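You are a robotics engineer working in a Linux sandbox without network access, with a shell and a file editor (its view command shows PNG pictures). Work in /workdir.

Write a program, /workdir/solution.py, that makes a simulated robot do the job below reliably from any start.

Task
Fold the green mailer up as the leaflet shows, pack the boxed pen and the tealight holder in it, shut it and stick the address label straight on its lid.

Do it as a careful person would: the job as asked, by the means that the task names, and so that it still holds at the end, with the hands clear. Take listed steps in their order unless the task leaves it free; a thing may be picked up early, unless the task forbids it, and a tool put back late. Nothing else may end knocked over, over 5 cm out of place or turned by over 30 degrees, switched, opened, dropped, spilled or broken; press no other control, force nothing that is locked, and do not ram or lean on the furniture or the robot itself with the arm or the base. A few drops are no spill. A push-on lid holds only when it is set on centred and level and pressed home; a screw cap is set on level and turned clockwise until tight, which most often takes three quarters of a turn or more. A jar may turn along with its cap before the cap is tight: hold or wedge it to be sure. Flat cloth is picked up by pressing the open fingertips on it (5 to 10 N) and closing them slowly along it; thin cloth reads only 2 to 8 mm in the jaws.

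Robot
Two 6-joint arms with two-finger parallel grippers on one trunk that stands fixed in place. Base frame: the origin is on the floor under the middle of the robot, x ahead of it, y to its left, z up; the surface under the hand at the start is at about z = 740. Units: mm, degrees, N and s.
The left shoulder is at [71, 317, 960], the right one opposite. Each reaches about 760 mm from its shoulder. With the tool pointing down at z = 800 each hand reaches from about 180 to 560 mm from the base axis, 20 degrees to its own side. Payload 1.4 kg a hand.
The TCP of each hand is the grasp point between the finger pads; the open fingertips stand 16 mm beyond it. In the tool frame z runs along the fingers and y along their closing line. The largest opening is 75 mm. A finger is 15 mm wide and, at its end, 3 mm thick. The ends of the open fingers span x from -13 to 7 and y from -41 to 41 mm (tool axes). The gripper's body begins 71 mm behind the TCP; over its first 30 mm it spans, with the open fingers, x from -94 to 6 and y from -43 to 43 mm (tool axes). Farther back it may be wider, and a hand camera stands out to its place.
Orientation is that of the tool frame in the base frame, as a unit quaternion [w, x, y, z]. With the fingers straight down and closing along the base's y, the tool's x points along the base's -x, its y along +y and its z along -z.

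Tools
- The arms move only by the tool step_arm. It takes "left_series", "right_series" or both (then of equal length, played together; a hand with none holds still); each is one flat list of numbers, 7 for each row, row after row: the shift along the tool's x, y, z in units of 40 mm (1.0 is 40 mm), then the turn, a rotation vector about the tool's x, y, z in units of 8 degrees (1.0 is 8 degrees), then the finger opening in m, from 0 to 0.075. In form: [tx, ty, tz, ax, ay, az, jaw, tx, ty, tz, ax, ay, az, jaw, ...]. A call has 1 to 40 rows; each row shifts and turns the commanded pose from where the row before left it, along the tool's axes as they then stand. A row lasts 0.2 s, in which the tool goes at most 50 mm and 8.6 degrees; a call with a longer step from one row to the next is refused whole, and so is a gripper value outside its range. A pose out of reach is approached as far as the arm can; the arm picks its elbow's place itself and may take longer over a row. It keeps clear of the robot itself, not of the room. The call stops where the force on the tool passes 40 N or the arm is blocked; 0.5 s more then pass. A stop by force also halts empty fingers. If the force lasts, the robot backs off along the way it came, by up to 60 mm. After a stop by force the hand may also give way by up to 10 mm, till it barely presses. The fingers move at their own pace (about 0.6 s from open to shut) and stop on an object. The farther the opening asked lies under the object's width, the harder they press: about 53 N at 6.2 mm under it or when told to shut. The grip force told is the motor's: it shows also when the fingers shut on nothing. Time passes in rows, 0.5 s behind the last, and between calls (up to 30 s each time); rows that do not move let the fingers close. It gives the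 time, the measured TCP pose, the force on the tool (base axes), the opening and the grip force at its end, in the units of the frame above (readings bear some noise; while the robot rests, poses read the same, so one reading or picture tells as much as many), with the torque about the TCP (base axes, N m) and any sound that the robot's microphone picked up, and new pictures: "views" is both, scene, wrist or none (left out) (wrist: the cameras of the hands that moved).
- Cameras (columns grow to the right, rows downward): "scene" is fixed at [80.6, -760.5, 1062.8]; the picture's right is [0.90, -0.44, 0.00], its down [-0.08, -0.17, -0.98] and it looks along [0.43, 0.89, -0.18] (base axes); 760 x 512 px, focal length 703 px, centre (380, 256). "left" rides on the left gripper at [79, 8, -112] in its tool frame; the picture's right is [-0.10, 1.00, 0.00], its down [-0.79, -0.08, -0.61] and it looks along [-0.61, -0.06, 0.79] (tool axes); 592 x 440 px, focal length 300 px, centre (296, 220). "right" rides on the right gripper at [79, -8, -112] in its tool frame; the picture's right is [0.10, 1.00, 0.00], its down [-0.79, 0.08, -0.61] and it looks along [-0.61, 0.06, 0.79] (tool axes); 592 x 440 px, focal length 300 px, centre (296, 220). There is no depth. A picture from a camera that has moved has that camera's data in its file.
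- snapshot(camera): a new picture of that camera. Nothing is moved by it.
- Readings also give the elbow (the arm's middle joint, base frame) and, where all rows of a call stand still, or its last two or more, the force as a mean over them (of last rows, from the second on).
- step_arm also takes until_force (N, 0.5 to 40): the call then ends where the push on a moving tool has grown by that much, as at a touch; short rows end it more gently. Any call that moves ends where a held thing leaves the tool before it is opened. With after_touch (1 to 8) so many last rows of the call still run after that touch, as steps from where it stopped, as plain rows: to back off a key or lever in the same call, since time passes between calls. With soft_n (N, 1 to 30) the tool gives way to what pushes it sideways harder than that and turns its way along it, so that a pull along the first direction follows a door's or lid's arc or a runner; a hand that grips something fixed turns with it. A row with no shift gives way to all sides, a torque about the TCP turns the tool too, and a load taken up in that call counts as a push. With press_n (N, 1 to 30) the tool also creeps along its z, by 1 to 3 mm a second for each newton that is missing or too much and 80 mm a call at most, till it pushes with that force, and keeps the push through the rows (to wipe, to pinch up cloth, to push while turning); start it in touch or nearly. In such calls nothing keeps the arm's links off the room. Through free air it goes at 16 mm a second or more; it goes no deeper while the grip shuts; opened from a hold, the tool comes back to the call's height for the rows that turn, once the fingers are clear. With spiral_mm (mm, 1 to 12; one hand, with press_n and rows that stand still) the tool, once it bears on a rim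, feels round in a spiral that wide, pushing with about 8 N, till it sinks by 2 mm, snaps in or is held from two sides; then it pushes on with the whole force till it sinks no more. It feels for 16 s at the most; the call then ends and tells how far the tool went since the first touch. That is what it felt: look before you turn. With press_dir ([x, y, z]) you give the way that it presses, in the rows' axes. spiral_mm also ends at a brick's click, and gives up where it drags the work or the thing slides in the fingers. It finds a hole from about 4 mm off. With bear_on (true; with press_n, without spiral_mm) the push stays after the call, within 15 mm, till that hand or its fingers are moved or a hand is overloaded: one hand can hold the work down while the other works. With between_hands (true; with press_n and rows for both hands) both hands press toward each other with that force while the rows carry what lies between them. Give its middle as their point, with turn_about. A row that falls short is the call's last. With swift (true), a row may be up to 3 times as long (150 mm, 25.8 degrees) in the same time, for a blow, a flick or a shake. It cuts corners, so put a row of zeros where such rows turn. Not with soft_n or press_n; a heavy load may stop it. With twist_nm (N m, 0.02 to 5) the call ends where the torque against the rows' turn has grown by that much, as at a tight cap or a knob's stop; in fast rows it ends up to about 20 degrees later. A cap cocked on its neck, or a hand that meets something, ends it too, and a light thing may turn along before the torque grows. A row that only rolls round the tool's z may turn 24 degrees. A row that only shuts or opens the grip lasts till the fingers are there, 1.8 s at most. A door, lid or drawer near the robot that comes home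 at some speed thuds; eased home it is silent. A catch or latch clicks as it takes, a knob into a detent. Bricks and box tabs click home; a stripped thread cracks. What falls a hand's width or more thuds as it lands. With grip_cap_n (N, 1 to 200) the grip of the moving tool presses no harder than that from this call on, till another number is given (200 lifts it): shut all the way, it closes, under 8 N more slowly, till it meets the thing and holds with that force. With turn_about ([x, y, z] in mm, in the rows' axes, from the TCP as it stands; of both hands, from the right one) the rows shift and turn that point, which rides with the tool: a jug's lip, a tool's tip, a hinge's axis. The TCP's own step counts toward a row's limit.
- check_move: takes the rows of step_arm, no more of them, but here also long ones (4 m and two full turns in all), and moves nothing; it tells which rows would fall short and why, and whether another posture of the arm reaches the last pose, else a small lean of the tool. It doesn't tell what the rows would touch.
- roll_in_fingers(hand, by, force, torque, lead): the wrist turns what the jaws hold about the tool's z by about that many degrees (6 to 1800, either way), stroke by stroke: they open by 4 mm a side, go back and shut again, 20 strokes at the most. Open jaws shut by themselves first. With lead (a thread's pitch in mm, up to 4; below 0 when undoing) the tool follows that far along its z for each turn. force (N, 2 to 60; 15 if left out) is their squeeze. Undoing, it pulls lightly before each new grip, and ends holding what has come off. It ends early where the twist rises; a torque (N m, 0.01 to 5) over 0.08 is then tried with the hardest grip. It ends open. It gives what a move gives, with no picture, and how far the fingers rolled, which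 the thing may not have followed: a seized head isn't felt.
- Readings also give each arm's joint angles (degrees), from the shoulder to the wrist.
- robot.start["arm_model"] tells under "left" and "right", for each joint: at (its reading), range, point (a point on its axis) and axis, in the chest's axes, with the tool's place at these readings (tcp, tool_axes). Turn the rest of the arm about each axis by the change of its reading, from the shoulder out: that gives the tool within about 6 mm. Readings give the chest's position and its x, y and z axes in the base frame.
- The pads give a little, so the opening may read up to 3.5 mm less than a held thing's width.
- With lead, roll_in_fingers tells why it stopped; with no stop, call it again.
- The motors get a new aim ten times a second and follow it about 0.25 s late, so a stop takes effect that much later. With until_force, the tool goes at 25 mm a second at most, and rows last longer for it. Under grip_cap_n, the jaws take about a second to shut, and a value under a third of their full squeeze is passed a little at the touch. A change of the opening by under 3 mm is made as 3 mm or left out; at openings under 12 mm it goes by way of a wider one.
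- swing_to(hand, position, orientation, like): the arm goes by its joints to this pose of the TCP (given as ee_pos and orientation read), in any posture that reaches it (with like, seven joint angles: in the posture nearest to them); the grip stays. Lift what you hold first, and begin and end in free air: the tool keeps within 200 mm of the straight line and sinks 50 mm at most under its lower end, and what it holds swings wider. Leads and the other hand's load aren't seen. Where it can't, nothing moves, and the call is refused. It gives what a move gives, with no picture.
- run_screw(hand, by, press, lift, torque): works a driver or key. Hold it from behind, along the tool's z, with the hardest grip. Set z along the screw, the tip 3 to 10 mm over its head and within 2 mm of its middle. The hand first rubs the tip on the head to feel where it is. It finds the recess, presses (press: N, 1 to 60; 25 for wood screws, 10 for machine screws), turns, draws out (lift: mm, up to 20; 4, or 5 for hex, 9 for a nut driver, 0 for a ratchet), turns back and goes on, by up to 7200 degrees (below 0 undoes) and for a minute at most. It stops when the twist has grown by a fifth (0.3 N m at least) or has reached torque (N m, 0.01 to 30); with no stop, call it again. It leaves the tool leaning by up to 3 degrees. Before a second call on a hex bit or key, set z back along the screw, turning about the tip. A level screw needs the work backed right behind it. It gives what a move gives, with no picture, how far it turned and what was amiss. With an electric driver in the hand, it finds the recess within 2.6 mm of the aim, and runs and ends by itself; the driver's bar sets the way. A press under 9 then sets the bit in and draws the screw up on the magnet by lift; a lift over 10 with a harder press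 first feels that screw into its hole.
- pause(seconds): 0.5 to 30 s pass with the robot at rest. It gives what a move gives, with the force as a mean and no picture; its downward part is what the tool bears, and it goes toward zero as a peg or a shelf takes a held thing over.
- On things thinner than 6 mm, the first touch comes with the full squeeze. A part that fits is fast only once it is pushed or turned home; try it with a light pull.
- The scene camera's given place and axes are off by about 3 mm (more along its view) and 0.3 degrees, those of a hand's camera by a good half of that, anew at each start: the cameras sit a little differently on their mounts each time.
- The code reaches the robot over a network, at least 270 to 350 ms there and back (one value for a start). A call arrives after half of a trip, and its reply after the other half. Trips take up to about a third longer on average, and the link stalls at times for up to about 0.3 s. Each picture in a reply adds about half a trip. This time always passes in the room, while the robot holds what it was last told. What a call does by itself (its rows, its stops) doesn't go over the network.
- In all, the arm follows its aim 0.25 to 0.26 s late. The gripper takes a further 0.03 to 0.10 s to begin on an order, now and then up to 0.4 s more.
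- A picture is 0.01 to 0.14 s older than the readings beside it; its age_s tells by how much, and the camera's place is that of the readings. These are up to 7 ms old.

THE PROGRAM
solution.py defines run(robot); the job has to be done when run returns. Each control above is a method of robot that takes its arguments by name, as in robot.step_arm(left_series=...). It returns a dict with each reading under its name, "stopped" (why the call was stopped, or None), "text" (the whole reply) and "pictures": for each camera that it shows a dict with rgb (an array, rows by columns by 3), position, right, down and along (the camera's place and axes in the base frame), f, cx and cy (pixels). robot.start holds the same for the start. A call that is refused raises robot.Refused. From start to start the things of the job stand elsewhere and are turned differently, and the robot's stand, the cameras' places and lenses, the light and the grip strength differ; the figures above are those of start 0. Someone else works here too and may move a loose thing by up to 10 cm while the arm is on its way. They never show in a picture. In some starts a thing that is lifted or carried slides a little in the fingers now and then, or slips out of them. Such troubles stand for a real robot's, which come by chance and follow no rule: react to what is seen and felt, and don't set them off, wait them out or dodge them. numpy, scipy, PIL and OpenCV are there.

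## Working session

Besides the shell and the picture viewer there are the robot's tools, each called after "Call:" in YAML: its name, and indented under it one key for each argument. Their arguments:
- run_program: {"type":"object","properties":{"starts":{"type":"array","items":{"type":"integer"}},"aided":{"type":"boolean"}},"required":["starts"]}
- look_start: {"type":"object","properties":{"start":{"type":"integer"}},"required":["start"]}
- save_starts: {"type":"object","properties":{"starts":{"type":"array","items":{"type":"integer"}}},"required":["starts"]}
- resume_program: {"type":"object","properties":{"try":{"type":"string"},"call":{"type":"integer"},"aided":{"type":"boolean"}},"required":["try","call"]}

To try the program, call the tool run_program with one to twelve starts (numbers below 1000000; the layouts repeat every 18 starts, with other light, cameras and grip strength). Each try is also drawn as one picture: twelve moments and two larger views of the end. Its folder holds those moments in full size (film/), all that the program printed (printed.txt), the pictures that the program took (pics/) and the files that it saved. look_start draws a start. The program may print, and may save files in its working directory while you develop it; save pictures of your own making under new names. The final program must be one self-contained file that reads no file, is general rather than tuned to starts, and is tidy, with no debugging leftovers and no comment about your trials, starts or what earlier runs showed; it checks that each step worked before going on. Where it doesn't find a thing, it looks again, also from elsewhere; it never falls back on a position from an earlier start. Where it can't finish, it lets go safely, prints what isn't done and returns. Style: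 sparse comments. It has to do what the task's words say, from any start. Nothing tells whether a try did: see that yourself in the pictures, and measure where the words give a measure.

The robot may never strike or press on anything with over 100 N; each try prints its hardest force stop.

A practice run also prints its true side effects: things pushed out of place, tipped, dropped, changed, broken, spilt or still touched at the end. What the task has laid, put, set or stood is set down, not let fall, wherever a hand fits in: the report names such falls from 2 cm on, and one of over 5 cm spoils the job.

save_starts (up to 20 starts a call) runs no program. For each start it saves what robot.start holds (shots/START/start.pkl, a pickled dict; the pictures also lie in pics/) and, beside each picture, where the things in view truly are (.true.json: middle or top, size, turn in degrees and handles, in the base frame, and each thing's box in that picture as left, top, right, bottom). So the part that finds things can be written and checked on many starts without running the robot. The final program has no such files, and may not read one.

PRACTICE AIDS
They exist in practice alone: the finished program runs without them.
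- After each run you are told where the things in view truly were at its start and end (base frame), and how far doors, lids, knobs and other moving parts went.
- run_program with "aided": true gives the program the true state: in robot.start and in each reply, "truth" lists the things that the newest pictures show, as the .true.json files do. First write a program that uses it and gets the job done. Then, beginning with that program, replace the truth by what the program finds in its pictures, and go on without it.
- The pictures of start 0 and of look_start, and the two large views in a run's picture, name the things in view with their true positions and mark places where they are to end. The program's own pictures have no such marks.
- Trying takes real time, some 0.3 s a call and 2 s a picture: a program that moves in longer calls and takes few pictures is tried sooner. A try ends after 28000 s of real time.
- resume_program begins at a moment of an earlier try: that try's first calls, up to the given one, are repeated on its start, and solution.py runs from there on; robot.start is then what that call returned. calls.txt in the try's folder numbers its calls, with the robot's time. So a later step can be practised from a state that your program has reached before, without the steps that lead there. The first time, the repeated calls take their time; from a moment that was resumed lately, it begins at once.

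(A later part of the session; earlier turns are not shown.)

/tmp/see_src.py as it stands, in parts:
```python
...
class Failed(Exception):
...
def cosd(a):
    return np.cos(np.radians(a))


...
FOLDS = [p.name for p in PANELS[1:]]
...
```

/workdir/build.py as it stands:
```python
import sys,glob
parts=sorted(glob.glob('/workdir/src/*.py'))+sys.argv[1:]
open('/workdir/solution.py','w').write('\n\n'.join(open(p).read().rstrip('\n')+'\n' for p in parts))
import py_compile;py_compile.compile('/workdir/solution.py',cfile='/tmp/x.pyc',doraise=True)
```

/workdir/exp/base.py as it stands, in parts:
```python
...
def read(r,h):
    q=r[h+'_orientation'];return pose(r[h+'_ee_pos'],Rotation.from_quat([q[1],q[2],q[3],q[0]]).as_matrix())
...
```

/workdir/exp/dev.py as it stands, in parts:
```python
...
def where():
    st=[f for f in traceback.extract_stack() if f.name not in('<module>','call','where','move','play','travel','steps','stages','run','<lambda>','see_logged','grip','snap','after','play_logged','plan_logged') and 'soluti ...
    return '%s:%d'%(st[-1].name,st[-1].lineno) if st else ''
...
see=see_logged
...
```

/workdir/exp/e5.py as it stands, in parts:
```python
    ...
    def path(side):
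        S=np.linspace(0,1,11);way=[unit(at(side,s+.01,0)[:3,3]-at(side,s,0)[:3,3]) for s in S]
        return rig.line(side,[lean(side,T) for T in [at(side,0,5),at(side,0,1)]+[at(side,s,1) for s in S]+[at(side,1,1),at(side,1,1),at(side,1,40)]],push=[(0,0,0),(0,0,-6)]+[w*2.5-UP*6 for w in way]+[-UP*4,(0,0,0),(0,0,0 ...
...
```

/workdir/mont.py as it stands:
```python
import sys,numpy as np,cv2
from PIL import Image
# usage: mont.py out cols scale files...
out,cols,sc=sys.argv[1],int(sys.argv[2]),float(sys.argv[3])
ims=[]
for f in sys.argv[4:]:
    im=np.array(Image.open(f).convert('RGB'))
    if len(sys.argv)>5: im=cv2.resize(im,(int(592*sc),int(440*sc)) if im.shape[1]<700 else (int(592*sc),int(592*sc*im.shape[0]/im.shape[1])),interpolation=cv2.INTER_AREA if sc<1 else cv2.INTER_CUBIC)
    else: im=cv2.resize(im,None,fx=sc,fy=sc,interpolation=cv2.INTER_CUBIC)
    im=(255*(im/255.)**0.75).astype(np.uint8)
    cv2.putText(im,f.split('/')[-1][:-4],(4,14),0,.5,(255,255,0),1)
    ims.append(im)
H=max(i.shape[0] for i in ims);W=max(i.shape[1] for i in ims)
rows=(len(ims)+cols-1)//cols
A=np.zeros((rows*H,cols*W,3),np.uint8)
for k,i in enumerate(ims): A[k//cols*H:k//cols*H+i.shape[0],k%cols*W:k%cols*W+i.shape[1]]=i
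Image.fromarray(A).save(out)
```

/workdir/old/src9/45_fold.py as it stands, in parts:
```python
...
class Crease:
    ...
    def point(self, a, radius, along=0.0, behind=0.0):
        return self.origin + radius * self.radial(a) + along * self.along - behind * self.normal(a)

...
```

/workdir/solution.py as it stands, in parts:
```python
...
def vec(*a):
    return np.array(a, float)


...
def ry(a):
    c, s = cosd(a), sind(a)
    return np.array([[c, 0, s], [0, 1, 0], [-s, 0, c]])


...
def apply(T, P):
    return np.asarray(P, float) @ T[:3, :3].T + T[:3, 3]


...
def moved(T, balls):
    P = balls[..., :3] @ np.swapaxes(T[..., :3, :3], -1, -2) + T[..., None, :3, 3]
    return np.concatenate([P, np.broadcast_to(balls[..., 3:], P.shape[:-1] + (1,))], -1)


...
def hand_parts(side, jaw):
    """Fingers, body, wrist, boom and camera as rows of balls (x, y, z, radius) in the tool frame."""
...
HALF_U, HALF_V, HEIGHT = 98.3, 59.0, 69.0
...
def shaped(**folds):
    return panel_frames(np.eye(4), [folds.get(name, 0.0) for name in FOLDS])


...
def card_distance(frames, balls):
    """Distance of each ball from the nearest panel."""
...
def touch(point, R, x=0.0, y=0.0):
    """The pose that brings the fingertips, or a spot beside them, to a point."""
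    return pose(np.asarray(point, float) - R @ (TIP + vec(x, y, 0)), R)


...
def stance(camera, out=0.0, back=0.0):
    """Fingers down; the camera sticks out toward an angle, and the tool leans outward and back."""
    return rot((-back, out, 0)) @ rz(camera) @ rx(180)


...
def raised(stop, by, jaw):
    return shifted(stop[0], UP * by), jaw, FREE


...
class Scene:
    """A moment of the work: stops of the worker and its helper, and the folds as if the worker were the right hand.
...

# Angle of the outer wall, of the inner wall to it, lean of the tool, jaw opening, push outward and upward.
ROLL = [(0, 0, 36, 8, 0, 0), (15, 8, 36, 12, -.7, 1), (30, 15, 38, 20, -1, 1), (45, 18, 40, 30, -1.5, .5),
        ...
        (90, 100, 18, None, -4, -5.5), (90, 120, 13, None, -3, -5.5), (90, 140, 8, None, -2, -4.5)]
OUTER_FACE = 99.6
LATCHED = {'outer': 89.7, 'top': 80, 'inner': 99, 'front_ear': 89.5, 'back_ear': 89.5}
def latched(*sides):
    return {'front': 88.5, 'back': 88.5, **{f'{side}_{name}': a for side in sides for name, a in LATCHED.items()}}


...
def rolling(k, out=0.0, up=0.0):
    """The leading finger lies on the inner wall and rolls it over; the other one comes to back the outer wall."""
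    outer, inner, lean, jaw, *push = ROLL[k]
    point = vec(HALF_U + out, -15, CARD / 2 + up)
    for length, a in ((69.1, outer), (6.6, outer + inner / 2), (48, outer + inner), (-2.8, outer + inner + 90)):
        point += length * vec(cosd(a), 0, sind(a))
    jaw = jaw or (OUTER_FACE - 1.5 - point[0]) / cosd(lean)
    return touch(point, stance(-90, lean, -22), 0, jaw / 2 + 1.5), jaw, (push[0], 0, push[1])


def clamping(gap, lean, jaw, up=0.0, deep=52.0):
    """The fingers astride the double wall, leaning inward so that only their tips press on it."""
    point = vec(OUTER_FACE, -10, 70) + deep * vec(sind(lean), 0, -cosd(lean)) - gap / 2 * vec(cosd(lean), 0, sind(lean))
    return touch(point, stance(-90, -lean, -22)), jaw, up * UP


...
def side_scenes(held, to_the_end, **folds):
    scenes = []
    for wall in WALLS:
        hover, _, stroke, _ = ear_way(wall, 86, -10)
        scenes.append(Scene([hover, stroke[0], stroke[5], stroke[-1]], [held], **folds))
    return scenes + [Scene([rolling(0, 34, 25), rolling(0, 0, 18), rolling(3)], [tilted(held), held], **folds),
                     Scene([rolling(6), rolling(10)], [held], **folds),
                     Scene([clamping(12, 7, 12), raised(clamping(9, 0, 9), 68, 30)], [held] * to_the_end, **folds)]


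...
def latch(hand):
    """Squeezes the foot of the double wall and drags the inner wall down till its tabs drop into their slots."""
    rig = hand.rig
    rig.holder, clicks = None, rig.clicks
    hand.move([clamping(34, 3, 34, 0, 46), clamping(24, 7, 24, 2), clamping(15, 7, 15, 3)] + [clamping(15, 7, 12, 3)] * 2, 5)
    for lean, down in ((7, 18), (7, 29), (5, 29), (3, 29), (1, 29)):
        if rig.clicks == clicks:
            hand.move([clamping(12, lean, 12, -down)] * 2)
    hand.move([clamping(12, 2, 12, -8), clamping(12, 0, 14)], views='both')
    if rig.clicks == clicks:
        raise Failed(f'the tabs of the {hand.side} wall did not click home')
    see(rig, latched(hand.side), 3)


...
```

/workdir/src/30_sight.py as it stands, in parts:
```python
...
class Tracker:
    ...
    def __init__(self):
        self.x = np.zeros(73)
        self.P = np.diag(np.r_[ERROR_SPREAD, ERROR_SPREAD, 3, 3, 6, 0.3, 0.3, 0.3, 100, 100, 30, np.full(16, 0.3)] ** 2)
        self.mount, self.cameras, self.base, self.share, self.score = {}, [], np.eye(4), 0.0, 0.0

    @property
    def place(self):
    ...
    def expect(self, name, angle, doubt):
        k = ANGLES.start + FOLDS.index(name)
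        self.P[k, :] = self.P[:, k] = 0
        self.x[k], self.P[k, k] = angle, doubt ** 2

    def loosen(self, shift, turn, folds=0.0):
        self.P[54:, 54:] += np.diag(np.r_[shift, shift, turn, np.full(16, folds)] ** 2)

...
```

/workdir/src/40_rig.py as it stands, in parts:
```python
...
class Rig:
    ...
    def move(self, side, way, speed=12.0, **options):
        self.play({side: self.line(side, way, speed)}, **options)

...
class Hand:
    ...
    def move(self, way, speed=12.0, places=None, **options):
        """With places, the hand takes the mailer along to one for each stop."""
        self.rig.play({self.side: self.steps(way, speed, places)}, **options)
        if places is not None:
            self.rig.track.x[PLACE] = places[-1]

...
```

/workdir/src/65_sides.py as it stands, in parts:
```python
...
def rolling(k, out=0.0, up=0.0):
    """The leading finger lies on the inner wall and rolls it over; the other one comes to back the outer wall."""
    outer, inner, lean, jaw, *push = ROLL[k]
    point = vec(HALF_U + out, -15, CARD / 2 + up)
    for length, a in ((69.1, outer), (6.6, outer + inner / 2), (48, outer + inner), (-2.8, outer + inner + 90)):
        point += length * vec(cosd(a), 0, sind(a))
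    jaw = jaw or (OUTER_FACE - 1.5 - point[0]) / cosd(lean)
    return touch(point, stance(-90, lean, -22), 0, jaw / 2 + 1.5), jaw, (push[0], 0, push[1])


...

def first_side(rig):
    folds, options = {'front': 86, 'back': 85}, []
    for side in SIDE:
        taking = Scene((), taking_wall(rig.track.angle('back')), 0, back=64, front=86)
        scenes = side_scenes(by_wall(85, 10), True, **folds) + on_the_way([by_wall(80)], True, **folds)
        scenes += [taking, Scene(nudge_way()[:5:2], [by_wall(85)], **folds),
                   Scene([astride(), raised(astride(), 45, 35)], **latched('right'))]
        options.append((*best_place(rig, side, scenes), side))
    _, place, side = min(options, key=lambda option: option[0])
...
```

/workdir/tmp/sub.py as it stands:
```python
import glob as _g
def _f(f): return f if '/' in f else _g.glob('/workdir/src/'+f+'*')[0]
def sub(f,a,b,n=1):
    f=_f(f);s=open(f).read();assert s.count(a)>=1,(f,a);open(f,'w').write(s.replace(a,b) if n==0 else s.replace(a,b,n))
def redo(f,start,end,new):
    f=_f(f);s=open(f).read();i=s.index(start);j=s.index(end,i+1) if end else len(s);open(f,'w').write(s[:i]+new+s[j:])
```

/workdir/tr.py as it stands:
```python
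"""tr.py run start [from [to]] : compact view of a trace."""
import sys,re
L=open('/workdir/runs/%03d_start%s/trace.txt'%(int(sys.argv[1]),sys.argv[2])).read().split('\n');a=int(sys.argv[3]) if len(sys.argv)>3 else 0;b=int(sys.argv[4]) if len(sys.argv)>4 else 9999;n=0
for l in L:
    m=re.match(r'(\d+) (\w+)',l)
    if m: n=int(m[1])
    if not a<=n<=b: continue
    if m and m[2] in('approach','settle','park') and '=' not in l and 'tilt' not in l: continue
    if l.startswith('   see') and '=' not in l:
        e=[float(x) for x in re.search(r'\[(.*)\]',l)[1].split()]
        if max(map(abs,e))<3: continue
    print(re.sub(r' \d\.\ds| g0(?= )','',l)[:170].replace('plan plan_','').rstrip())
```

```bash
cd /workdir && cat > /tmp/ed.py <<'E'
exec(open('tmp/sub.py').read())
redo('65_','# Angle of the outer wall','OUTER_FACE =','''# Angle of the outer wall, of the inner wall to it, lean of the tool outward and to the front, jaw, push outward and upward.
ROLL = [(0, 0, 36, 22, 8, 0, 0), (15, 8, 36, 24, 12, -.7, 1), (30, 15, 38, 28, 20, -1, 1), (45, 18, 40, 32, 30, -1.5, .5),
        (60, 22, 38, 36, 40, -2, 0), (75, 32, 33, 39, 52, -2.3, -.7), (86, 52, 28, 42, 60, -3.3, -2.5),
        (90, 78, 22, 42, None, -4, -4), (90, 100, 18, 42, None, -4, -5.5), (90, 120, 13, 42, None, -3, -5.5),
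        (90, 140, 8, 42, None, -2, -4.5)]
''')
sub('65_',"outer, inner, lean, jaw, *push = ROLL[k]\n    point = vec(HALF_U + out, -15,","outer, inner, lean, front, jaw, *push = ROLL[k]\n    point = vec(HALF_U + out, 20,")
sub('65_',"stance(-90, lean, -22), 0, jaw / 2 + 1.5)","ry(lean) @ stance(-90, 0, -front), 0, jaw / 2 + 1.5)")
sub('65_',"vec(OUTER_FACE, -10, 70)","vec(OUTER_FACE, 20, 70)")
sub('65_',"touch(point, stance(-90, -lean, -22))","touch(point, ry(-lean) @ stance(-90, 0, -42))")
sub('65_','''    for lean, down in ((7, 18), (7, 29), (5, 29), (3, 29), (1, 29)):
''','''    for lean, down in ((7, 18), (7, 26), (7, 32), (5, 32), (3, 32)):
''')
sub('65_',"Scene([clamping(12, 7, 12), raised(","Scene([clamping(12, 7, 12, -32), raised(")
E
python3 /tmp/ed.py && python3 build.py exp/dev.py && cat > /tmp/t.py <<'E'
import sys;sys.path.insert(0,'/workdir')
from solution import *
for k in range(11):
    o,i=ROLL[k][:2];F=shaped(front=86,back=85,right_front_ear=max(75,o),right_back_ear=max(75,o),right_outer=o,right_top=i/2,right_inner=i/2)
    T,j,_=rolling(k);P=hand_parts('right',round(j));print(k,[int(card_distance(F,moved(T,p)).min()) for p in P],[int((moved(T,p)[:,2]-p[:,3]).min()) for p in P])
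F=shaped(**latched('right'))
T,j,_=clamping(12,7,12);P=hand_parts('right',round(j));print([int(card_distance(F,moved(T,p)).min()) for p in P],[int((moved(T,p)[:,2]-p[:,3]).min()) for p in P],apply(T,(6,0,-71)))
E
python3 /tmp/t.py; sed -n 1,60p dry.py
```

```text
0 [-1, 0, 65, 88, 77, 69] [-3, -10, 35, 71, 60, 50]
1 [-1, 4, 59, 83, 64, 54] [35, 26, 72, 109, 94, 84]
2 [-1, 20, 55, 80, 59, 51] [69, 54, 98, 137, 116, 106]
3 [0, 31, 53, 82, 64, 66] [93, 72, 115, 154, 128, 118]
4 [-1, 35, 52, 85, 75, 77] [111, 84, 130, 170, 137, 127]
5 [0, 33, 55, 86, 81, 71] [117, 87, 139, 180, 139, 129]
6 [0, 16, 58, 82, 62, 54] [106, 77, 132, 173, 124, 114]
7 [0, 0, 45, 75, 52, 49] [84, 62, 121, 160, 108, 98]
8 [-1, -1, 41, 71, 43, 50] [65, 47, 108, 145, 92, 82]
9 [0, 0, 31, 60, 38, 51] [48, 36, 99, 134, 80, 70]
10 [0, 0, 22, 51, 33, 51] [33, 27, 92, 125, 70, 60]
[-1, 0, 8, 36, 27, 55] [12, 14, 75, 108, 55, 45] [ 92.5 -43.   78.2]
"""dry.py starts... : runs the stages on a perfect, blind robot with saved desk maps (reach / clearance check)."""
import sys,pickle,os,time,traceback
sys.path.insert(0,'/workdir')
src='\n\n'.join(open('/workdir/src/'+f).read() for f in sorted(os.listdir('/workdir/src')) if f.endswith('.py'));open('/tmp/dry_src.py','w').write(src)
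exec(compile(src,'/tmp/dry_src.py','exec'))
np.set_printoptions(precision=0,suppress=True,linewidth=200)
NAMES=('f+','f-','body','wrist','boom','cam','motor','link','link2','fore','upper')
class Fake:
    Refused=RuntimeError
    def __init__(s):
        s.T={h:PARK[h].copy() for h in SIDE};s.jaw={h:75. for h in SIDE};s.t=0;s.start=s.reply();s.n=0;s.clear()
    def clear(s): s.low=(99,'');s.thing=(99,'');s.arms=(99,'');s.card=(99,'')
    def reply(s):
        r=dict(t=round(s.t,1),stopped=None,text='click' if any(f.name=='latch' for f in traceback.extract_stack()) else '',pictures={})
        for h in SIDE:
            q=Rotation.from_matrix(s.T[h][:3,:3]).as_quat()
            r.update({h+'_ee_pos':list(s.T[h][:3,3].round(1)),h+'_orientation':[q[3],*q[:3]],h+'_finger_gap':s.jaw[h],h+'_wrist_force':[0,0,0],h+'_grasp_force':0})
        return r
    def step_arm(s,**k):
        st=[f for f in traceback.extract_stack() if f.filename=='/tmp/dry_src.py' and f.name not in('play','move','travel','grip','settle')];w='%s:%d'%(st[-1].name,st[-1].lineno)
        A={h:np.reshape(k[h+'_series'],(-1,7)) for h in SIDE if h+'_series' in k};n=len(list(A.values())[0]);s.n+=1
        for i in range(n):
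            for h in A:
                r=A[h][i]
                if np.linalg.norm(r[:3])*40>50 or np.linalg.norm(r[3:6])*8>8.6: print('ROW TOO LONG',w,r*100)
                s.T[h]=s.T[h]@pose(r[:3]*40,rot(r[3:6]*8));s.jaw[h]=r[6]*1000;s.low=min(s.low,(solve_arm(h,s.T[h])[1],h[0]+w))
            if i%2==0 or i==n-1:
                P={h:arm_parts(h,true_pose(h,s.rig.arms[h].joints,np.zeros(24)) if i==n-1 else s.T[h],s.jaw[h]) for h in SIDE}
                for h in A:
                    for j in range(2,10):
                        s.thing=min(s.thing,(s.rig.desk.distance(P[h][j]).min(),h[0]+NAMES[j]+' '+w))
                g=between(joined(P['left'][2:]),joined(P['right'][2:]))
                if g<min(s.arms[0],30): s.arms=min((between(a,b),NAMES[i+2]+'-'+NAMES[j+2]+' '+w) for i,a in enumerate(P['left'][2:]) for j,b in enumerate(P['right'][2:]))
        s.t+=.2*n+1;return s.reply()
    def snapshot(s,**k): return s.reply()
def see(rig,folds=None,*a,**k):
    for n,v in (folds or {}).items(): rig.track.expect(n,v,2)
spot=lambda *a:True;in_hand=lambda rig,g:g;Hand.check_hold=lambda *a:None;Rig.views=lambda s:[];Rig.snap=lambda s,*a:[];Rig.settle=lambda *a:None
LABEL.locate=lambda v,w,p,near,r:(near.copy(),True)
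_bp=best_place;LOG=[]
def why(rig,side,scenes,origin,place,thr=2.5):
    return ' '.join('%s%d=%.0f'%(t.__name__[0],k,c) for k,sc in enumerate(scenes) for t in (Scene.reach,Scene.footing,Scene.things,Scene.arms) for c in [np.sum(t(sc,rig,side,lying((origin+sc.share*(place-origin))[None])))] if c>thr)
def best_place(rig,side,scenes,origin=None,**k):
    c,p=_bp(rig,side,scenes,origin,**k);LOG.append('%s%.0f%s%s'%(side[0].upper(),c,p,why(rig,side,scenes,rig.track.place if origin is None else origin,p)));return c,p
def world(s):
    d,t,th,pl=pickle.load(open('/workdir/tmp/desk%d.pkl'%s,'rb'));f=Fake();rig=f.rig=Rig(f);rig.track.x[PLACE]=t['x'][PLACE];rig.desk=Desk.__new__(Desk);rig.desk.__dict__.update(d)
    rig.places={k:pl[k.name] for k in (PEN,TEALIGHT,LABEL,TRAY)};return f,rig
if __name__=='__main__':
  V='-v' in sys.argv
  for s in [int(a) for a in sys.argv[1:] if a[0]!='-']:
    f,rig=world(s);print('start',s,rig.track.place,'edge',rig.desk.edge);t0=time.time()
    FROM=[a[2:] for a in sys.argv if a[:2]=='--']
    if FROM:
        rig.track.x[PLACE]=max(400,rig.desk.edge+90),40,-85
        for n,v in SHUT_BOX.items(): rig.track.expect(n,v,2)
    for name,fn in STEPS[1:] if not FROM else STEPS[int(FROM[0]):]:
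        f.clear();err=''
        try: fn(rig)
        except Failed as e: err='FAILED %s '%e+' '.join('%s:%d'%(x.name,x.lineno) for x in traceback.extract_tb(sys.exc_info()[2])[1:4])
        o=['%s %.0f %s'%(k,*v) for k,v,lim in (('ik',f.low,9),('thing',f.thing,6),('arms',f.arms,24)) if v[0]<lim]
```

Call:
resume_program:
  try: "077_start3"
  call: 86
  aided: true

```text
start 3: the program ran to its end; ended at 465 s after 66 calls; force stops 0; side effects: ml box right inner is still touched; picture: runs/080_start3/film.png
truly, at the start (base frame, mm): green mailer middle [384.0, -3.0, 741.0], turned -75.0 degrees; boxed pen middle [456.0, 402.0, 758.0], turned -58.0 degrees; green mailer inside top [387.0, -2.0, 743.0], turned -75.0 degrees; tealight holder middle [388.0, 339.0, 759.0], turned -60.0 degrees; address label middle [360.0, -433.0, 815.0], turned -111.0 degrees; green mailer right front ear middle [326.0, -144.0, 741.0], turned to -0.0 degrees (shut 90.0, open 0.0); green mailer front wall middle [294.0, -27.0, 741.0], turned to 0.0 degrees (shut 90.0, open 0.0); green mailer right outer wall middle [418.0, -131.0, 741.0], turned to -0.0 degrees (shut 90.0, open 0.0); green mailer left inner wall middle [330.0, 198.0, 741.0], turned to 0.0 degrees (shut 90.0, open 0.0); green mailer left wall top middle [339.0, 162.0, 741.0], turned to 0.0 degrees (shut 90.0, open 0.0); green mailer right wall top middle [428.0, -168.0, 741.0], turned to 0.0 degrees (shut 90.0, open 0.0); green mailer left outer wall middle [349.0, 126.0, 741.0], turned to -0.0 degrees (shut 90.0, open 0.0); green mailer right inner wall middle [437.0, -204.0, 741.0], turned to 0.0 degrees (shut 90.0, open 0.0); green mailer left back ear middle [441.0, 138.0, 741.0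], turned to 0.0 degrees (shut 90.0, open 0.0); green mailer left front ear middle [263.0, 91.0, 741.0], turned to -0.0 degrees (shut 90.0, open 0.0); green mailer right back ear middle [504.0, -96.0, 741.0], turned to 0.0 degrees (shut 90.0, open 0.0)
truly, at the end (base frame, mm): green mailer middle [434.0, 9.0, 741.0], turned -83.0 degrees; boxed pen middle [456.0, 402.0, 758.0], turned -58.0 degrees; tealight holder middle [388.0, 339.0, 759.0], turned -60.0 degrees; address label middle [360.0, -433.0, 815.0], turned -111.0 degrees; green mailer right inner wall middle [443.0, -64.0, 814.0], turned to 6.4 degrees (shut 90.0, open 0.0); green mailer right wall top middle [447.0, -101.0, 810.0], turned to 90.5 degrees (shut 90.0, open 0.0); green mailer right back ear middle [479.0, -82.0, 776.0], turned to 88.1 degrees (shut 90.0, open 0.0); green mailer right lid wing middle [512.0, -96.0, 868.0], turned to 0.0 degrees (shut 90.0, open 0.0); green mailer right outer wall middle [447.0, -96.0, 775.0], turned to 77.1 degrees (shut 90.0, open 0.0); green mailer right front ear middle [412.0, -90.0, 775.0], turned to 88.4 degrees (shut 90.0, open 0.0); green mailer lid middle [499.0, 16.0, 868.0], turned to 0.1 degrees (shut 90.0, open 0.0); green mailer back wall middle [495.0, 16.0, 776.0], turned to 87.5 degrees (shut 90.0, open 0.0); green mailer front wall middle [375.0, 2.0, 776.0], turned to 88.7 degrees (shut 90.0, open 0.0); green mailer tuck flap middle [502.0, 17.0, 956.0], turned to -0.0 degrees (shut 90.0, open 0.0); green mailer left wall top middle [423.0, 103.0, 811.0], turned to 78.5 degrees (shut 90.0, open 0.0); green mailer left inner wall middle [424.0, 100.0, 778.0], turned to 100.8 degrees (shut 90.0, open 0.0)
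truly, parts that move: green mailer right front ear turns from 90 (shut) to 0 (open) degrees: -0 at the start, -7.4 to 158.2 on the way, 88.4 at the end; green mailer front wall turns from 90 (shut) to 0 (open) degrees: 0 at the start, 0 to 88.7 on the way, 88.7 at the end; green mailer right outer wall turns from 90 (shut) to 0 (open) degrees: -0 at the start, -0 to 90.4 on the way, 77.1 at the end; green mailer left inner wall turns from 90 (shut) to 0 (open) degrees: 0 at the start, -0.4 to 112.8 on the way, 100.8 at the end; green mailer left wall top turns from 90 (shut) to 0 (open) degrees: 0 at the start, -0.5 to 81.1 on the way, 78.5 at the end; green mailer right wall top turns from 90 (shut) to 0 (open) degrees: 0 at the start, 0 to 96.2 on the way, 90.5 at the end; green mailer left outer wall turns from 90 (shut) to 0 (open) degrees: -0 at the start, -2.2 to 90.5 on the way, 89.7 at the end; green mailer right inner wall turns from 90 (shut) to 0 (open) degrees: 0 at the start, -0.1 to 14.7 on the way, 6.4 at the end
ERROR in fold the second side wall @152 Failed('stopped in row 3 (right hand): the arm was blocked (hand on something outside); the commanded pose is now the measured one') second_side:1666 latch:1614 move:1106 play:962
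calls 122
```

```bash
cd /workdir; python3 tr.py 80 3 86
```

```text
89 first_side:1634 R e 2,2,3 F 3,4,2 g45 dM -2,0,1
90 first_side:1635 R e -1,0,2 F 0,1,1 g2 dM -3,0,1
91 first_side:1637 R e 0,1,3 F 0,-5,2 g2 dM -1,1,0 tilt 1 back=79
92 carry:1452 R e -2,0,2 F 0,-1,1 g2 dM -9,-39,0
93 first_side:1640 R e -1,0,1 F 1,3,6 g2 dM -1,3,0 tilt 1 back=84
94 approach:1271 L e 0,1,0 F -1,7,-1 dM -2,1,0 tilt 1
95 push_ears:1585 L e 0,-1,0 F 0,0,1 dM -1,2,0 tilt 1
96 push_ears:1586 L e 8,7,11 F -1,-3,1 dM -1,3,0 tilt 2 Ro=1 Lbe=143 Rbe=0
97 push_ears:1587 L e 0,-1,-1 F 2,-8,0 dM -1,3,0 tilt 2 Lbe=73
98 approach:1271 L e 1,0,0 F -1,2,-1 dM -2,1,1 tilt 2
99 push_ears:1585 L e 0,-2,0 F -1,0,2 dM -2,2,1 tilt 2
100 push_ears:1586 L e 10,-18,-4 F -1,6,-4 dM -3,1,2 tilt 2 front=75 Lo=-2 Lfe=151
101 push_ears:1587 L e -1,-1,-1 F 1,0,-2 dM -3,1,2 tilt 2 Lfe=78
   see push_ears:1588 err [ 1.  -0.7 -0.8] front=84/75 Lfe=63/78
102 first_side:1644 L e 0,-1,0 F 0,0,1 dM -1,2,1 tilt 2
103 first_side:1645 L e 1,-1,0 F 0,-1,-4 dM 1,3,-1 tilt 2 front=86
104 approach:1271 L e 0,0,0 F 1,-1,1 g8 dM 1,3,-1 tilt 2
105 roll_side:1596 R e -1,1,3 F 0,1,0 g2 dM -1,2,0 tilt 5 Rt=2 back=79
106 roll_side:1597 L e -11,3,-2 F -3,1,0 g8 dM 1,-1,0 tilt 5
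107 roll_side:1598 R e 3,1,1 F 3,5,8 g2 dM 1,-1,0 tilt 2 Li=3 Lt=3 Lo=3 back=81
   see roll_side:1600 err [ 0.9 -1.5 -0.9] Lt=-1/3
108 roll_side:1602 L e -8,5,2 F -2,2,-1 g20 dM 1,3,0 tilt 2 Li=14 Lt=15 Lo=18
109 roll_side:1602 L e 2,3,5 F -2,-2,2 g40 dM 0,2,0 tilt 2 Li=10 Lt=19 Lo=55 Lbe=81 Lfe=82
110 roll_side:1602 L e 1,-3,-4 F -4,-3,2 g60 dM 0,2,0 tilt 2 Li=13 Lt=36 Lo=90 Lbe=90 Lfe=90
111 roll_side:1604 R e 0,0,1 F 1,0,9 g2 dM 0,2,0 tilt 2 Lt=38 back=89
112 roll_side:1602 L e 1,-1,-1 F -3,-1,6 g54 dM 0,3,0 Li=41 Lt=63
113 roll_side:1602 L e 1,0,0 F -2,-2,4 g39 dM 0,2,0 Li=76 Lt=66
114 latch:1611 L e 3,6,11 F -1,-1,1 g12 dM 2,3,-1 Li=112 Rbe=-1
115 latch:1614 L e 3,4,1 F 0,0,17 g12 dM 2,3,-1 Li=111 Lt=68
116 latch:1614 L e 1,0,-4 F -1,-2,26 g12 dM 2,3,-1 Lt=70
117 latch:1614 L e 0,-1,-7 F -1,-2,31 g12 dM 2,3,-1 Li=107 Lt=72
118 latch:1614 L e -3,0,-7 F 0,-2,31 g12 dM 2,3,-1 Li=101 Lt=78
  ! 119 heard: click, click
119 latch:1614 L e -4,0,-7 F 0,-1,30 g12 dM 2,3,-1 Li=99 Lt=80
120 latch:1615 L e 0,5,2 F 2,3,-2 g14 dM 2,3,-1
   see latch:1618 err [ 0.6 -3.6 -0.7] Lo=83/89 Lfe=81/89
121 let_go:994 R e -1,1,2 F -1,-4,0 g35 dM -2,4,1
122 let_go:994 L e -2,-1,1 F 0,0,-2 g30 dM -2,4,1
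== fold the first side wall done: call 122 t 384
   see approach:1272 err [ 0.9 -2.9 -0.9] Li=103/98 Lt=71/81
125 take_side:1556 L e -1,-2,0 F 2,3,1 g35 dM -1,3,1
126 take_side:1557 L e -1,-3,-1 F -1,-1,1 g9 dM -1,4,1
   plan second_side:1659 right 2.4 433,-13,-88
127 carry:1452 L e 0,-2,0 F 1,0,2 g9 dM 7,45,13 tilt 1
   see carry:1454 err [ 1.3 -3.3 -0.7]
128 second_side:1660 L e -2,-2,-3 F -4,-5,9 g9 dM -1,3,0
129 approach:1271 R e 0,1,1 F 0,-2,0 dM -1,3,0 Rt=1
130 push_ears:1585 R e -1,0,0 F 0,-2,3 dM -2,1,0 Ro=0
131 push_ears:1586 R e -6,8,9 F 1,-3,-3 dM -2,1,0 Rbe=144
132 push_ears:1587 R e -1,0,2 F 0,-4,-2 dM -2,1,0 Rbe=74
   see push_ears:1588 err [ 2.  -1.  -0.6] Lo=86/90
134 push_ears:1585 R e -1,0,0 F 1,0,1 dM -2,0,0
135 push_ears:1586 R e -9,-13,-3 F -1,3,-2 dM -1,1,1 Rfe=158 front=88
136 push_ears:1587 R e 0,1,-1 F -1,-1,-2 dM -1,1,1 Rfe=82
   see push_ears:1588 err [ 1.9 -1.  -0.8] Lt=76/80
   see approach:1272 err [ 2.1 -0.5 -0.9] Lo=86/90
138 roll_side:1596 L e -3,-4,-3 F 3,4,-2 g9 dM -7,6,0 tilt 5
139 roll_side:1597 R e 5,2,-2 F 2,2,-2 g8 dM -5,9,0 tilt 5
140 roll_side:1598 L e -5,-4,-2 F -5,-8,13 g9 dM -4,7,0 Ro=8 Rt=4 Ri=4
   see roll_side:1600 err [ 1.2 -4.1 -0.5] Rt=0/4
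141 roll_side:1602 R e 2,6,1 F 2,1,0 g20 dM 0,4,1 Ro=14 Rt=28 Ri=14
142 roll_side:1602 R e -1,1,0 F 1,5,-1 g40 dM -1,3,0 Ro=40 Rt=44 Ri=12 Rbe=81
143 roll_side:1602 R e -11,-1,3 F 1,-1,2 g61 dM -1,3,0 Rfe=89 Ro=84 Rbe=88
144 roll_side:1604 L e -2,-1,-2 F 3,1,11 g9 dM -1,3,0
145 roll_side:1602 R e -6,19,21 F 4,-1,11 g55 dM 2,5,2 Ro=90 Li=100 Rt=61
146 roll_side:1602 R e -9,25,39 F 8,-11,17 g39 dM 5,7,3 Rt=73
147 let_go:994 L e -1,0,0 F 1,0,-1 g30 dM 8,10,4 Lt=78 Ri=10
148 park:1060 L e 0,-1,0 F 1,0,-1 g30 dM 8,10,4 back=86
149 latch:1611 R e -24,42,55 F -1,0,7 g12 dM 12,18,6 Rt=94 Ri=7
150 latch:1614 R e -23,36,44 F 0,-5,23 g12 dM 12,17,6
151 latch:1614 R e -22,37,43 F -1,-8,30 g12 dM 12,17,6 tilt 1 Rt=96
  ! 152 stopped in row 3 (right hand): the arm was blocked (hand on something outside); the commanded pose is now the measured one FL [0.3, -0.5, -0.1] FR [-1.3, -2.0, 2.
152 latch:1614 R e 0,0,0 F 2,-1,3 g12 dM 11,17,7 Ro=77 Rt=85
ERROR in fold the second side wall @152 Failed('stopped in row 3 (right hand): the arm was blocked (hand on something outside); the commanded pose is now the measured one
```

```bash
cd /workdir
cat > /tmp/ed.py <<'E'
exec(open('tmp/sub.py').read())
redo('65_','# Angle of the outer wall','OUTER_FACE =','''# Angle of the outer wall, of the inner wall to it, lean of the tool outward and to the front, jaw, push outward and upward.
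ROLL = [(0, 0, 36, 22, 8, 0, 0), (15, 8, 36, 24, 12, -.7, 1), (30, 15, 38, 28, 20, -1, 1), (45, 18, 40, 32, 30, -1.5, .5),
        (60, 22, 38, 36, 42, -2, 0), (75, 32, 33, 39, 58, -2, -.7), (86, 52, 28, 42, 72, -2.3, -2), (90, 78, 22, 42, 72, -3, -3.5),
        (90, 100, 18, 42, 66, -3.5, -5.5), (90, 120, 13, 42, 52, -3, -5.5), (90, 140, 8, 42, 39, -2, -4.5)]
''')
sub('65_',"    jaw = jaw or (OUTER_FACE - 1.5 - point[0]) / cosd(lean)\n","")
redo('65_','    for lean, down in ((7, 18)','def first_side','''    for lean, jaw, down in ((7, 12, 20), (5, 12, 30), (3, 12, 32), (1, 12, 32), (8, 11, 20), (5, 11, 33), (2, 11, 34), (-1, 11, 34)):
        if rig.clicks == clicks:
            hand.move([clamping(12, lean, jaw, -down)] * 2)
    hand.move([clamping(12, 2, 12, -8), clamping(12, 0, 14)], views='both')
    if rig.clicks == clicks:
        raise Failed(f'the tabs of the {hand.side} wall did not click home')
    rig.track.fix(latched(hand.side))
    see(rig, slid=3)


''')
sub('30_',"""    def loosen(self, shift, turn, folds=0.0):
        self.P[54:, 54:] += np.diag(np.r_[shift, shift, turn, np.full(16, folds)] ** 2)""","""    def fix(self, folds):
        for name, angle in folds.items():
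            self.expect(name, angle, 0.8)
        self.fixed |= np.isin(FOLDS, list(folds))

    def loosen(self, shift, turn, folds=0.0):
        self.P[54:, 54:] += np.diag(np.r_[shift, shift, turn, np.where(self.fixed, 0.1, 1) * folds] ** 2)""")
sub('30_',"""np.eye(4), 0.0, 0.0
""","""np.eye(4), 0.0, 0.0
        self.fixed = np.zeros(len(FOLDS), bool)
""")
E
python3 /tmp/ed.py && python3 build.py exp/dev.py
```

```text
(no output)
```

Call:
resume_program:
  try: "080_start3"
  call: 122
  aided: true

```text
start 3: the program ran to its end; ended at 396 s after 4 calls; force stops 0; side effects: none; picture: runs/081_start3/film.png
truly, at the start (base frame, mm): green mailer middle [384.0, -3.0, 741.0], turned -75.0 degrees; boxed pen middle [456.0, 402.0, 758.0], turned -58.0 degrees; green mailer inside top [387.0, -2.0, 743.0], turned -75.0 degrees; tealight holder middle [388.0, 339.0, 759.0], turned -60.0 degrees; address label middle [360.0, -433.0, 815.0], turned -111.0 degrees; green mailer right front ear middle [326.0, -144.0, 741.0], turned to -0.0 degrees (shut 90.0, open 0.0); green mailer front wall middle [294.0, -27.0, 741.0], turned to 0.0 degrees (shut 90.0, open 0.0); green mailer right outer wall middle [418.0, -131.0, 741.0], turned to -0.0 degrees (shut 90.0, open 0.0); green mailer left inner wall middle [330.0, 198.0, 741.0], turned to 0.0 degrees (shut 90.0, open 0.0); green mailer left wall top middle [339.0, 162.0, 741.0], turned to 0.0 degrees (shut 90.0, open 0.0); green mailer right wall top middle [428.0, -168.0, 741.0], turned to 0.0 degrees (shut 90.0, open 0.0); green mailer left outer wall middle [349.0, 126.0, 741.0], turned to -0.0 degrees (shut 90.0, open 0.0); green mailer right inner wall middle [437.0, -204.0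, 741.0], turned to 0.0 degrees (shut 90.0, open 0.0); green mailer left back ear middle [441.0, 138.0, 741.0], turned to 0.0 degrees (shut 90.0, open 0.0); green mailer left front ear middle [263.0, 91.0, 741.0], turned to -0.0 degrees (shut 90.0, open 0.0); green mailer right back ear middle [504.0, -96.0, 741.0], turned to 0.0 degrees (shut 90.0, open 0.0)
truly, at the end (base frame, mm): green mailer middle [408.0, -47.0, 741.0], turned -100.0 degrees; boxed pen middle [456.0, 402.0, 758.0], turned -58.0 degrees; green mailer inside top [412.0, -47.0, 743.0], turned -100.0 degrees; tealight holder middle [388.0, 339.0, 759.0], turned -60.0 degrees; address label middle [360.0, -433.0, 815.0], turned -111.0 degrees; green mailer left front ear middle [370.0, 84.0, 775.0], turned to 2.7 degrees (shut 90.0, open 0.0); green mailer left outer wall middle [432.0, 84.0, 742.0], turned to 0.4 degrees (shut 90.0, open 0.0); green mailer left back ear middle [474.0, 49.0, 781.0], turned to 65.9 degrees (shut 90.0, open 0.0); green mailer left wall top middle [439.0, 120.0, 745.0], turned to 51.8 degrees (shut 90.0, open 0.0); green mailer front wall middle [347.0, -35.0, 776.0], turned to 84.5 degrees (shut 90.0, open 0.0); green mailer left inner wall middle [442.0, 142.0, 775.0], turned to 2.2 degrees (shut 90.0, open 0.0); green mailer back wall middle [478.0, -59.0, 774.0], turned to 69.2 degrees (shut 90.0, open 0.0); green mailer left lid wing middle [535.0, 44.0, 858.0], turned to -9.6 degrees (shut 90.0, open 0.0); green mailer lid middle [510.0, -65.0, 860.0], turned to -0.3 degrees (shut 90.0, open 0.0); green mailer right front ear middle [322.0, -154.0, 774.0], turned to -7.3 degrees (shut 90.0, open 0.0); label feeder middle [397.0, -448.0, 777.0], turned -111.0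 degrees
truly, parts that move: green mailer right front ear turns from 90 (shut) to 0 (open) degrees: -0 at the start, -7.4 to -0 on the way, -7.3 at the end; green mailer front wall turns from 90 (shut) to 0 (open) degrees: 0 at the start, 0 to 108.6 on the way, 84.5 at the end; green mailer right outer wall turns from 90 (shut) to 0 (open) degrees: -0 at the start, -0 to 2.5 on the way, 0.1 at the end; green mailer left inner wall turns from 90 (shut) to 0 (open) degrees: 0 at the start, -0.1 to 15.4 on the way, 2.2 at the end; green mailer left wall top turns from 90 (shut) to 0 (open) degrees: 0 at the start, -0.2 to 69.5 on the way, 51.8 at the end; green mailer right wall top turns from 90 (shut) to 0 (open) degrees: 0 at the start, 0 to 2.1 on the way, 1.1 at the end; green mailer left outer wall turns from 90 (shut) to 0 (open) degrees: -0 at the start, -3.8 to 2.6 on the way, 0.4 at the end; green mailer right inner wall turns from 90 (shut) to 0 (open) degrees: 0 at the start, -0.1 to 0.8 on the way, 0.8 at the end
ERROR in fold the second side wall @126 Failed('the left hand has not got the side wall') second_side:1662 take_side:1563 check_hold:1125
calls
```

```bash
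cd /workdir; python3 tr.py 81 3 140
```

```text
(no output)
```

```bash
cd /workdir && cat runs/081_start3/trace.txt | head; sed -n 84,128p runs/081_start3/calls.txt | cut -c1-100 | awk 'NR%4==1'; sed -n 84,128p runs/080_start3/calls.txt | cut -c1-100 | awk 'NR%4==1'; rm -f /tmp/m.png; python3 mont.py /tmp/m.png 3 0.7 runs/081_start3/film/0[6-9]* runs/081_start3/film/1*
```

```text
resume 383.8_[4 off 5.7
123 park:1066 R e 0,0,0 F 1,1,1 g35 dM -9,11,1 front=84
124 approach:1277 L e -1,-1,1 F 0,-1,-3 g36 dM -9,11,1 
   see approach:1278 0.6s err [ 1.2 -2.6 -1. ] Li=100/2 Lt=68/51 Lo=87/0 Lbe=86/65 Lfe=90/2 back=73/69 lid=-5/0
125 take_side:1560 L e -1,-1,0 F 0,0,2 g36 dM -1,3,1 
126 take_side:1561 L e 0,-2,0 F 0,0,1 g0 dM -1,3,1 
   see take_side:1562 0.2s err [ 1.2 -1.6 -0.8] Ri=5/0
ERROR in fold the second side wall @126 Failed('the left hand has not got the side wall') second_side:1662 take_side:1563 check_hold:1125
84 278.7 s step_arm
88 293.8 s step_arm
92 305.0 s step_arm
96 317.6 s step_arm
100 329.2 s step_arm
104 344.2 s step_arm
108 353.1 s step_arm
112 360.4 s step_arm
116 368.6 s step_arm
120 375.0 s step_arm
124 390.1 s step_arm
84 278.7 s step_arm
88 293.8 s step_arm
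92 304.9 s step_arm
96 317.7 s step_arm
100 329.4 s step_arm
104 344.4 s step_arm
108 353.3 s step_arm
112 360.7 s step_arm
116 369.5 s step_arm
120 375.8 s step_arm
124 391.4 s step_arm
128 403.3 s step_arm
```

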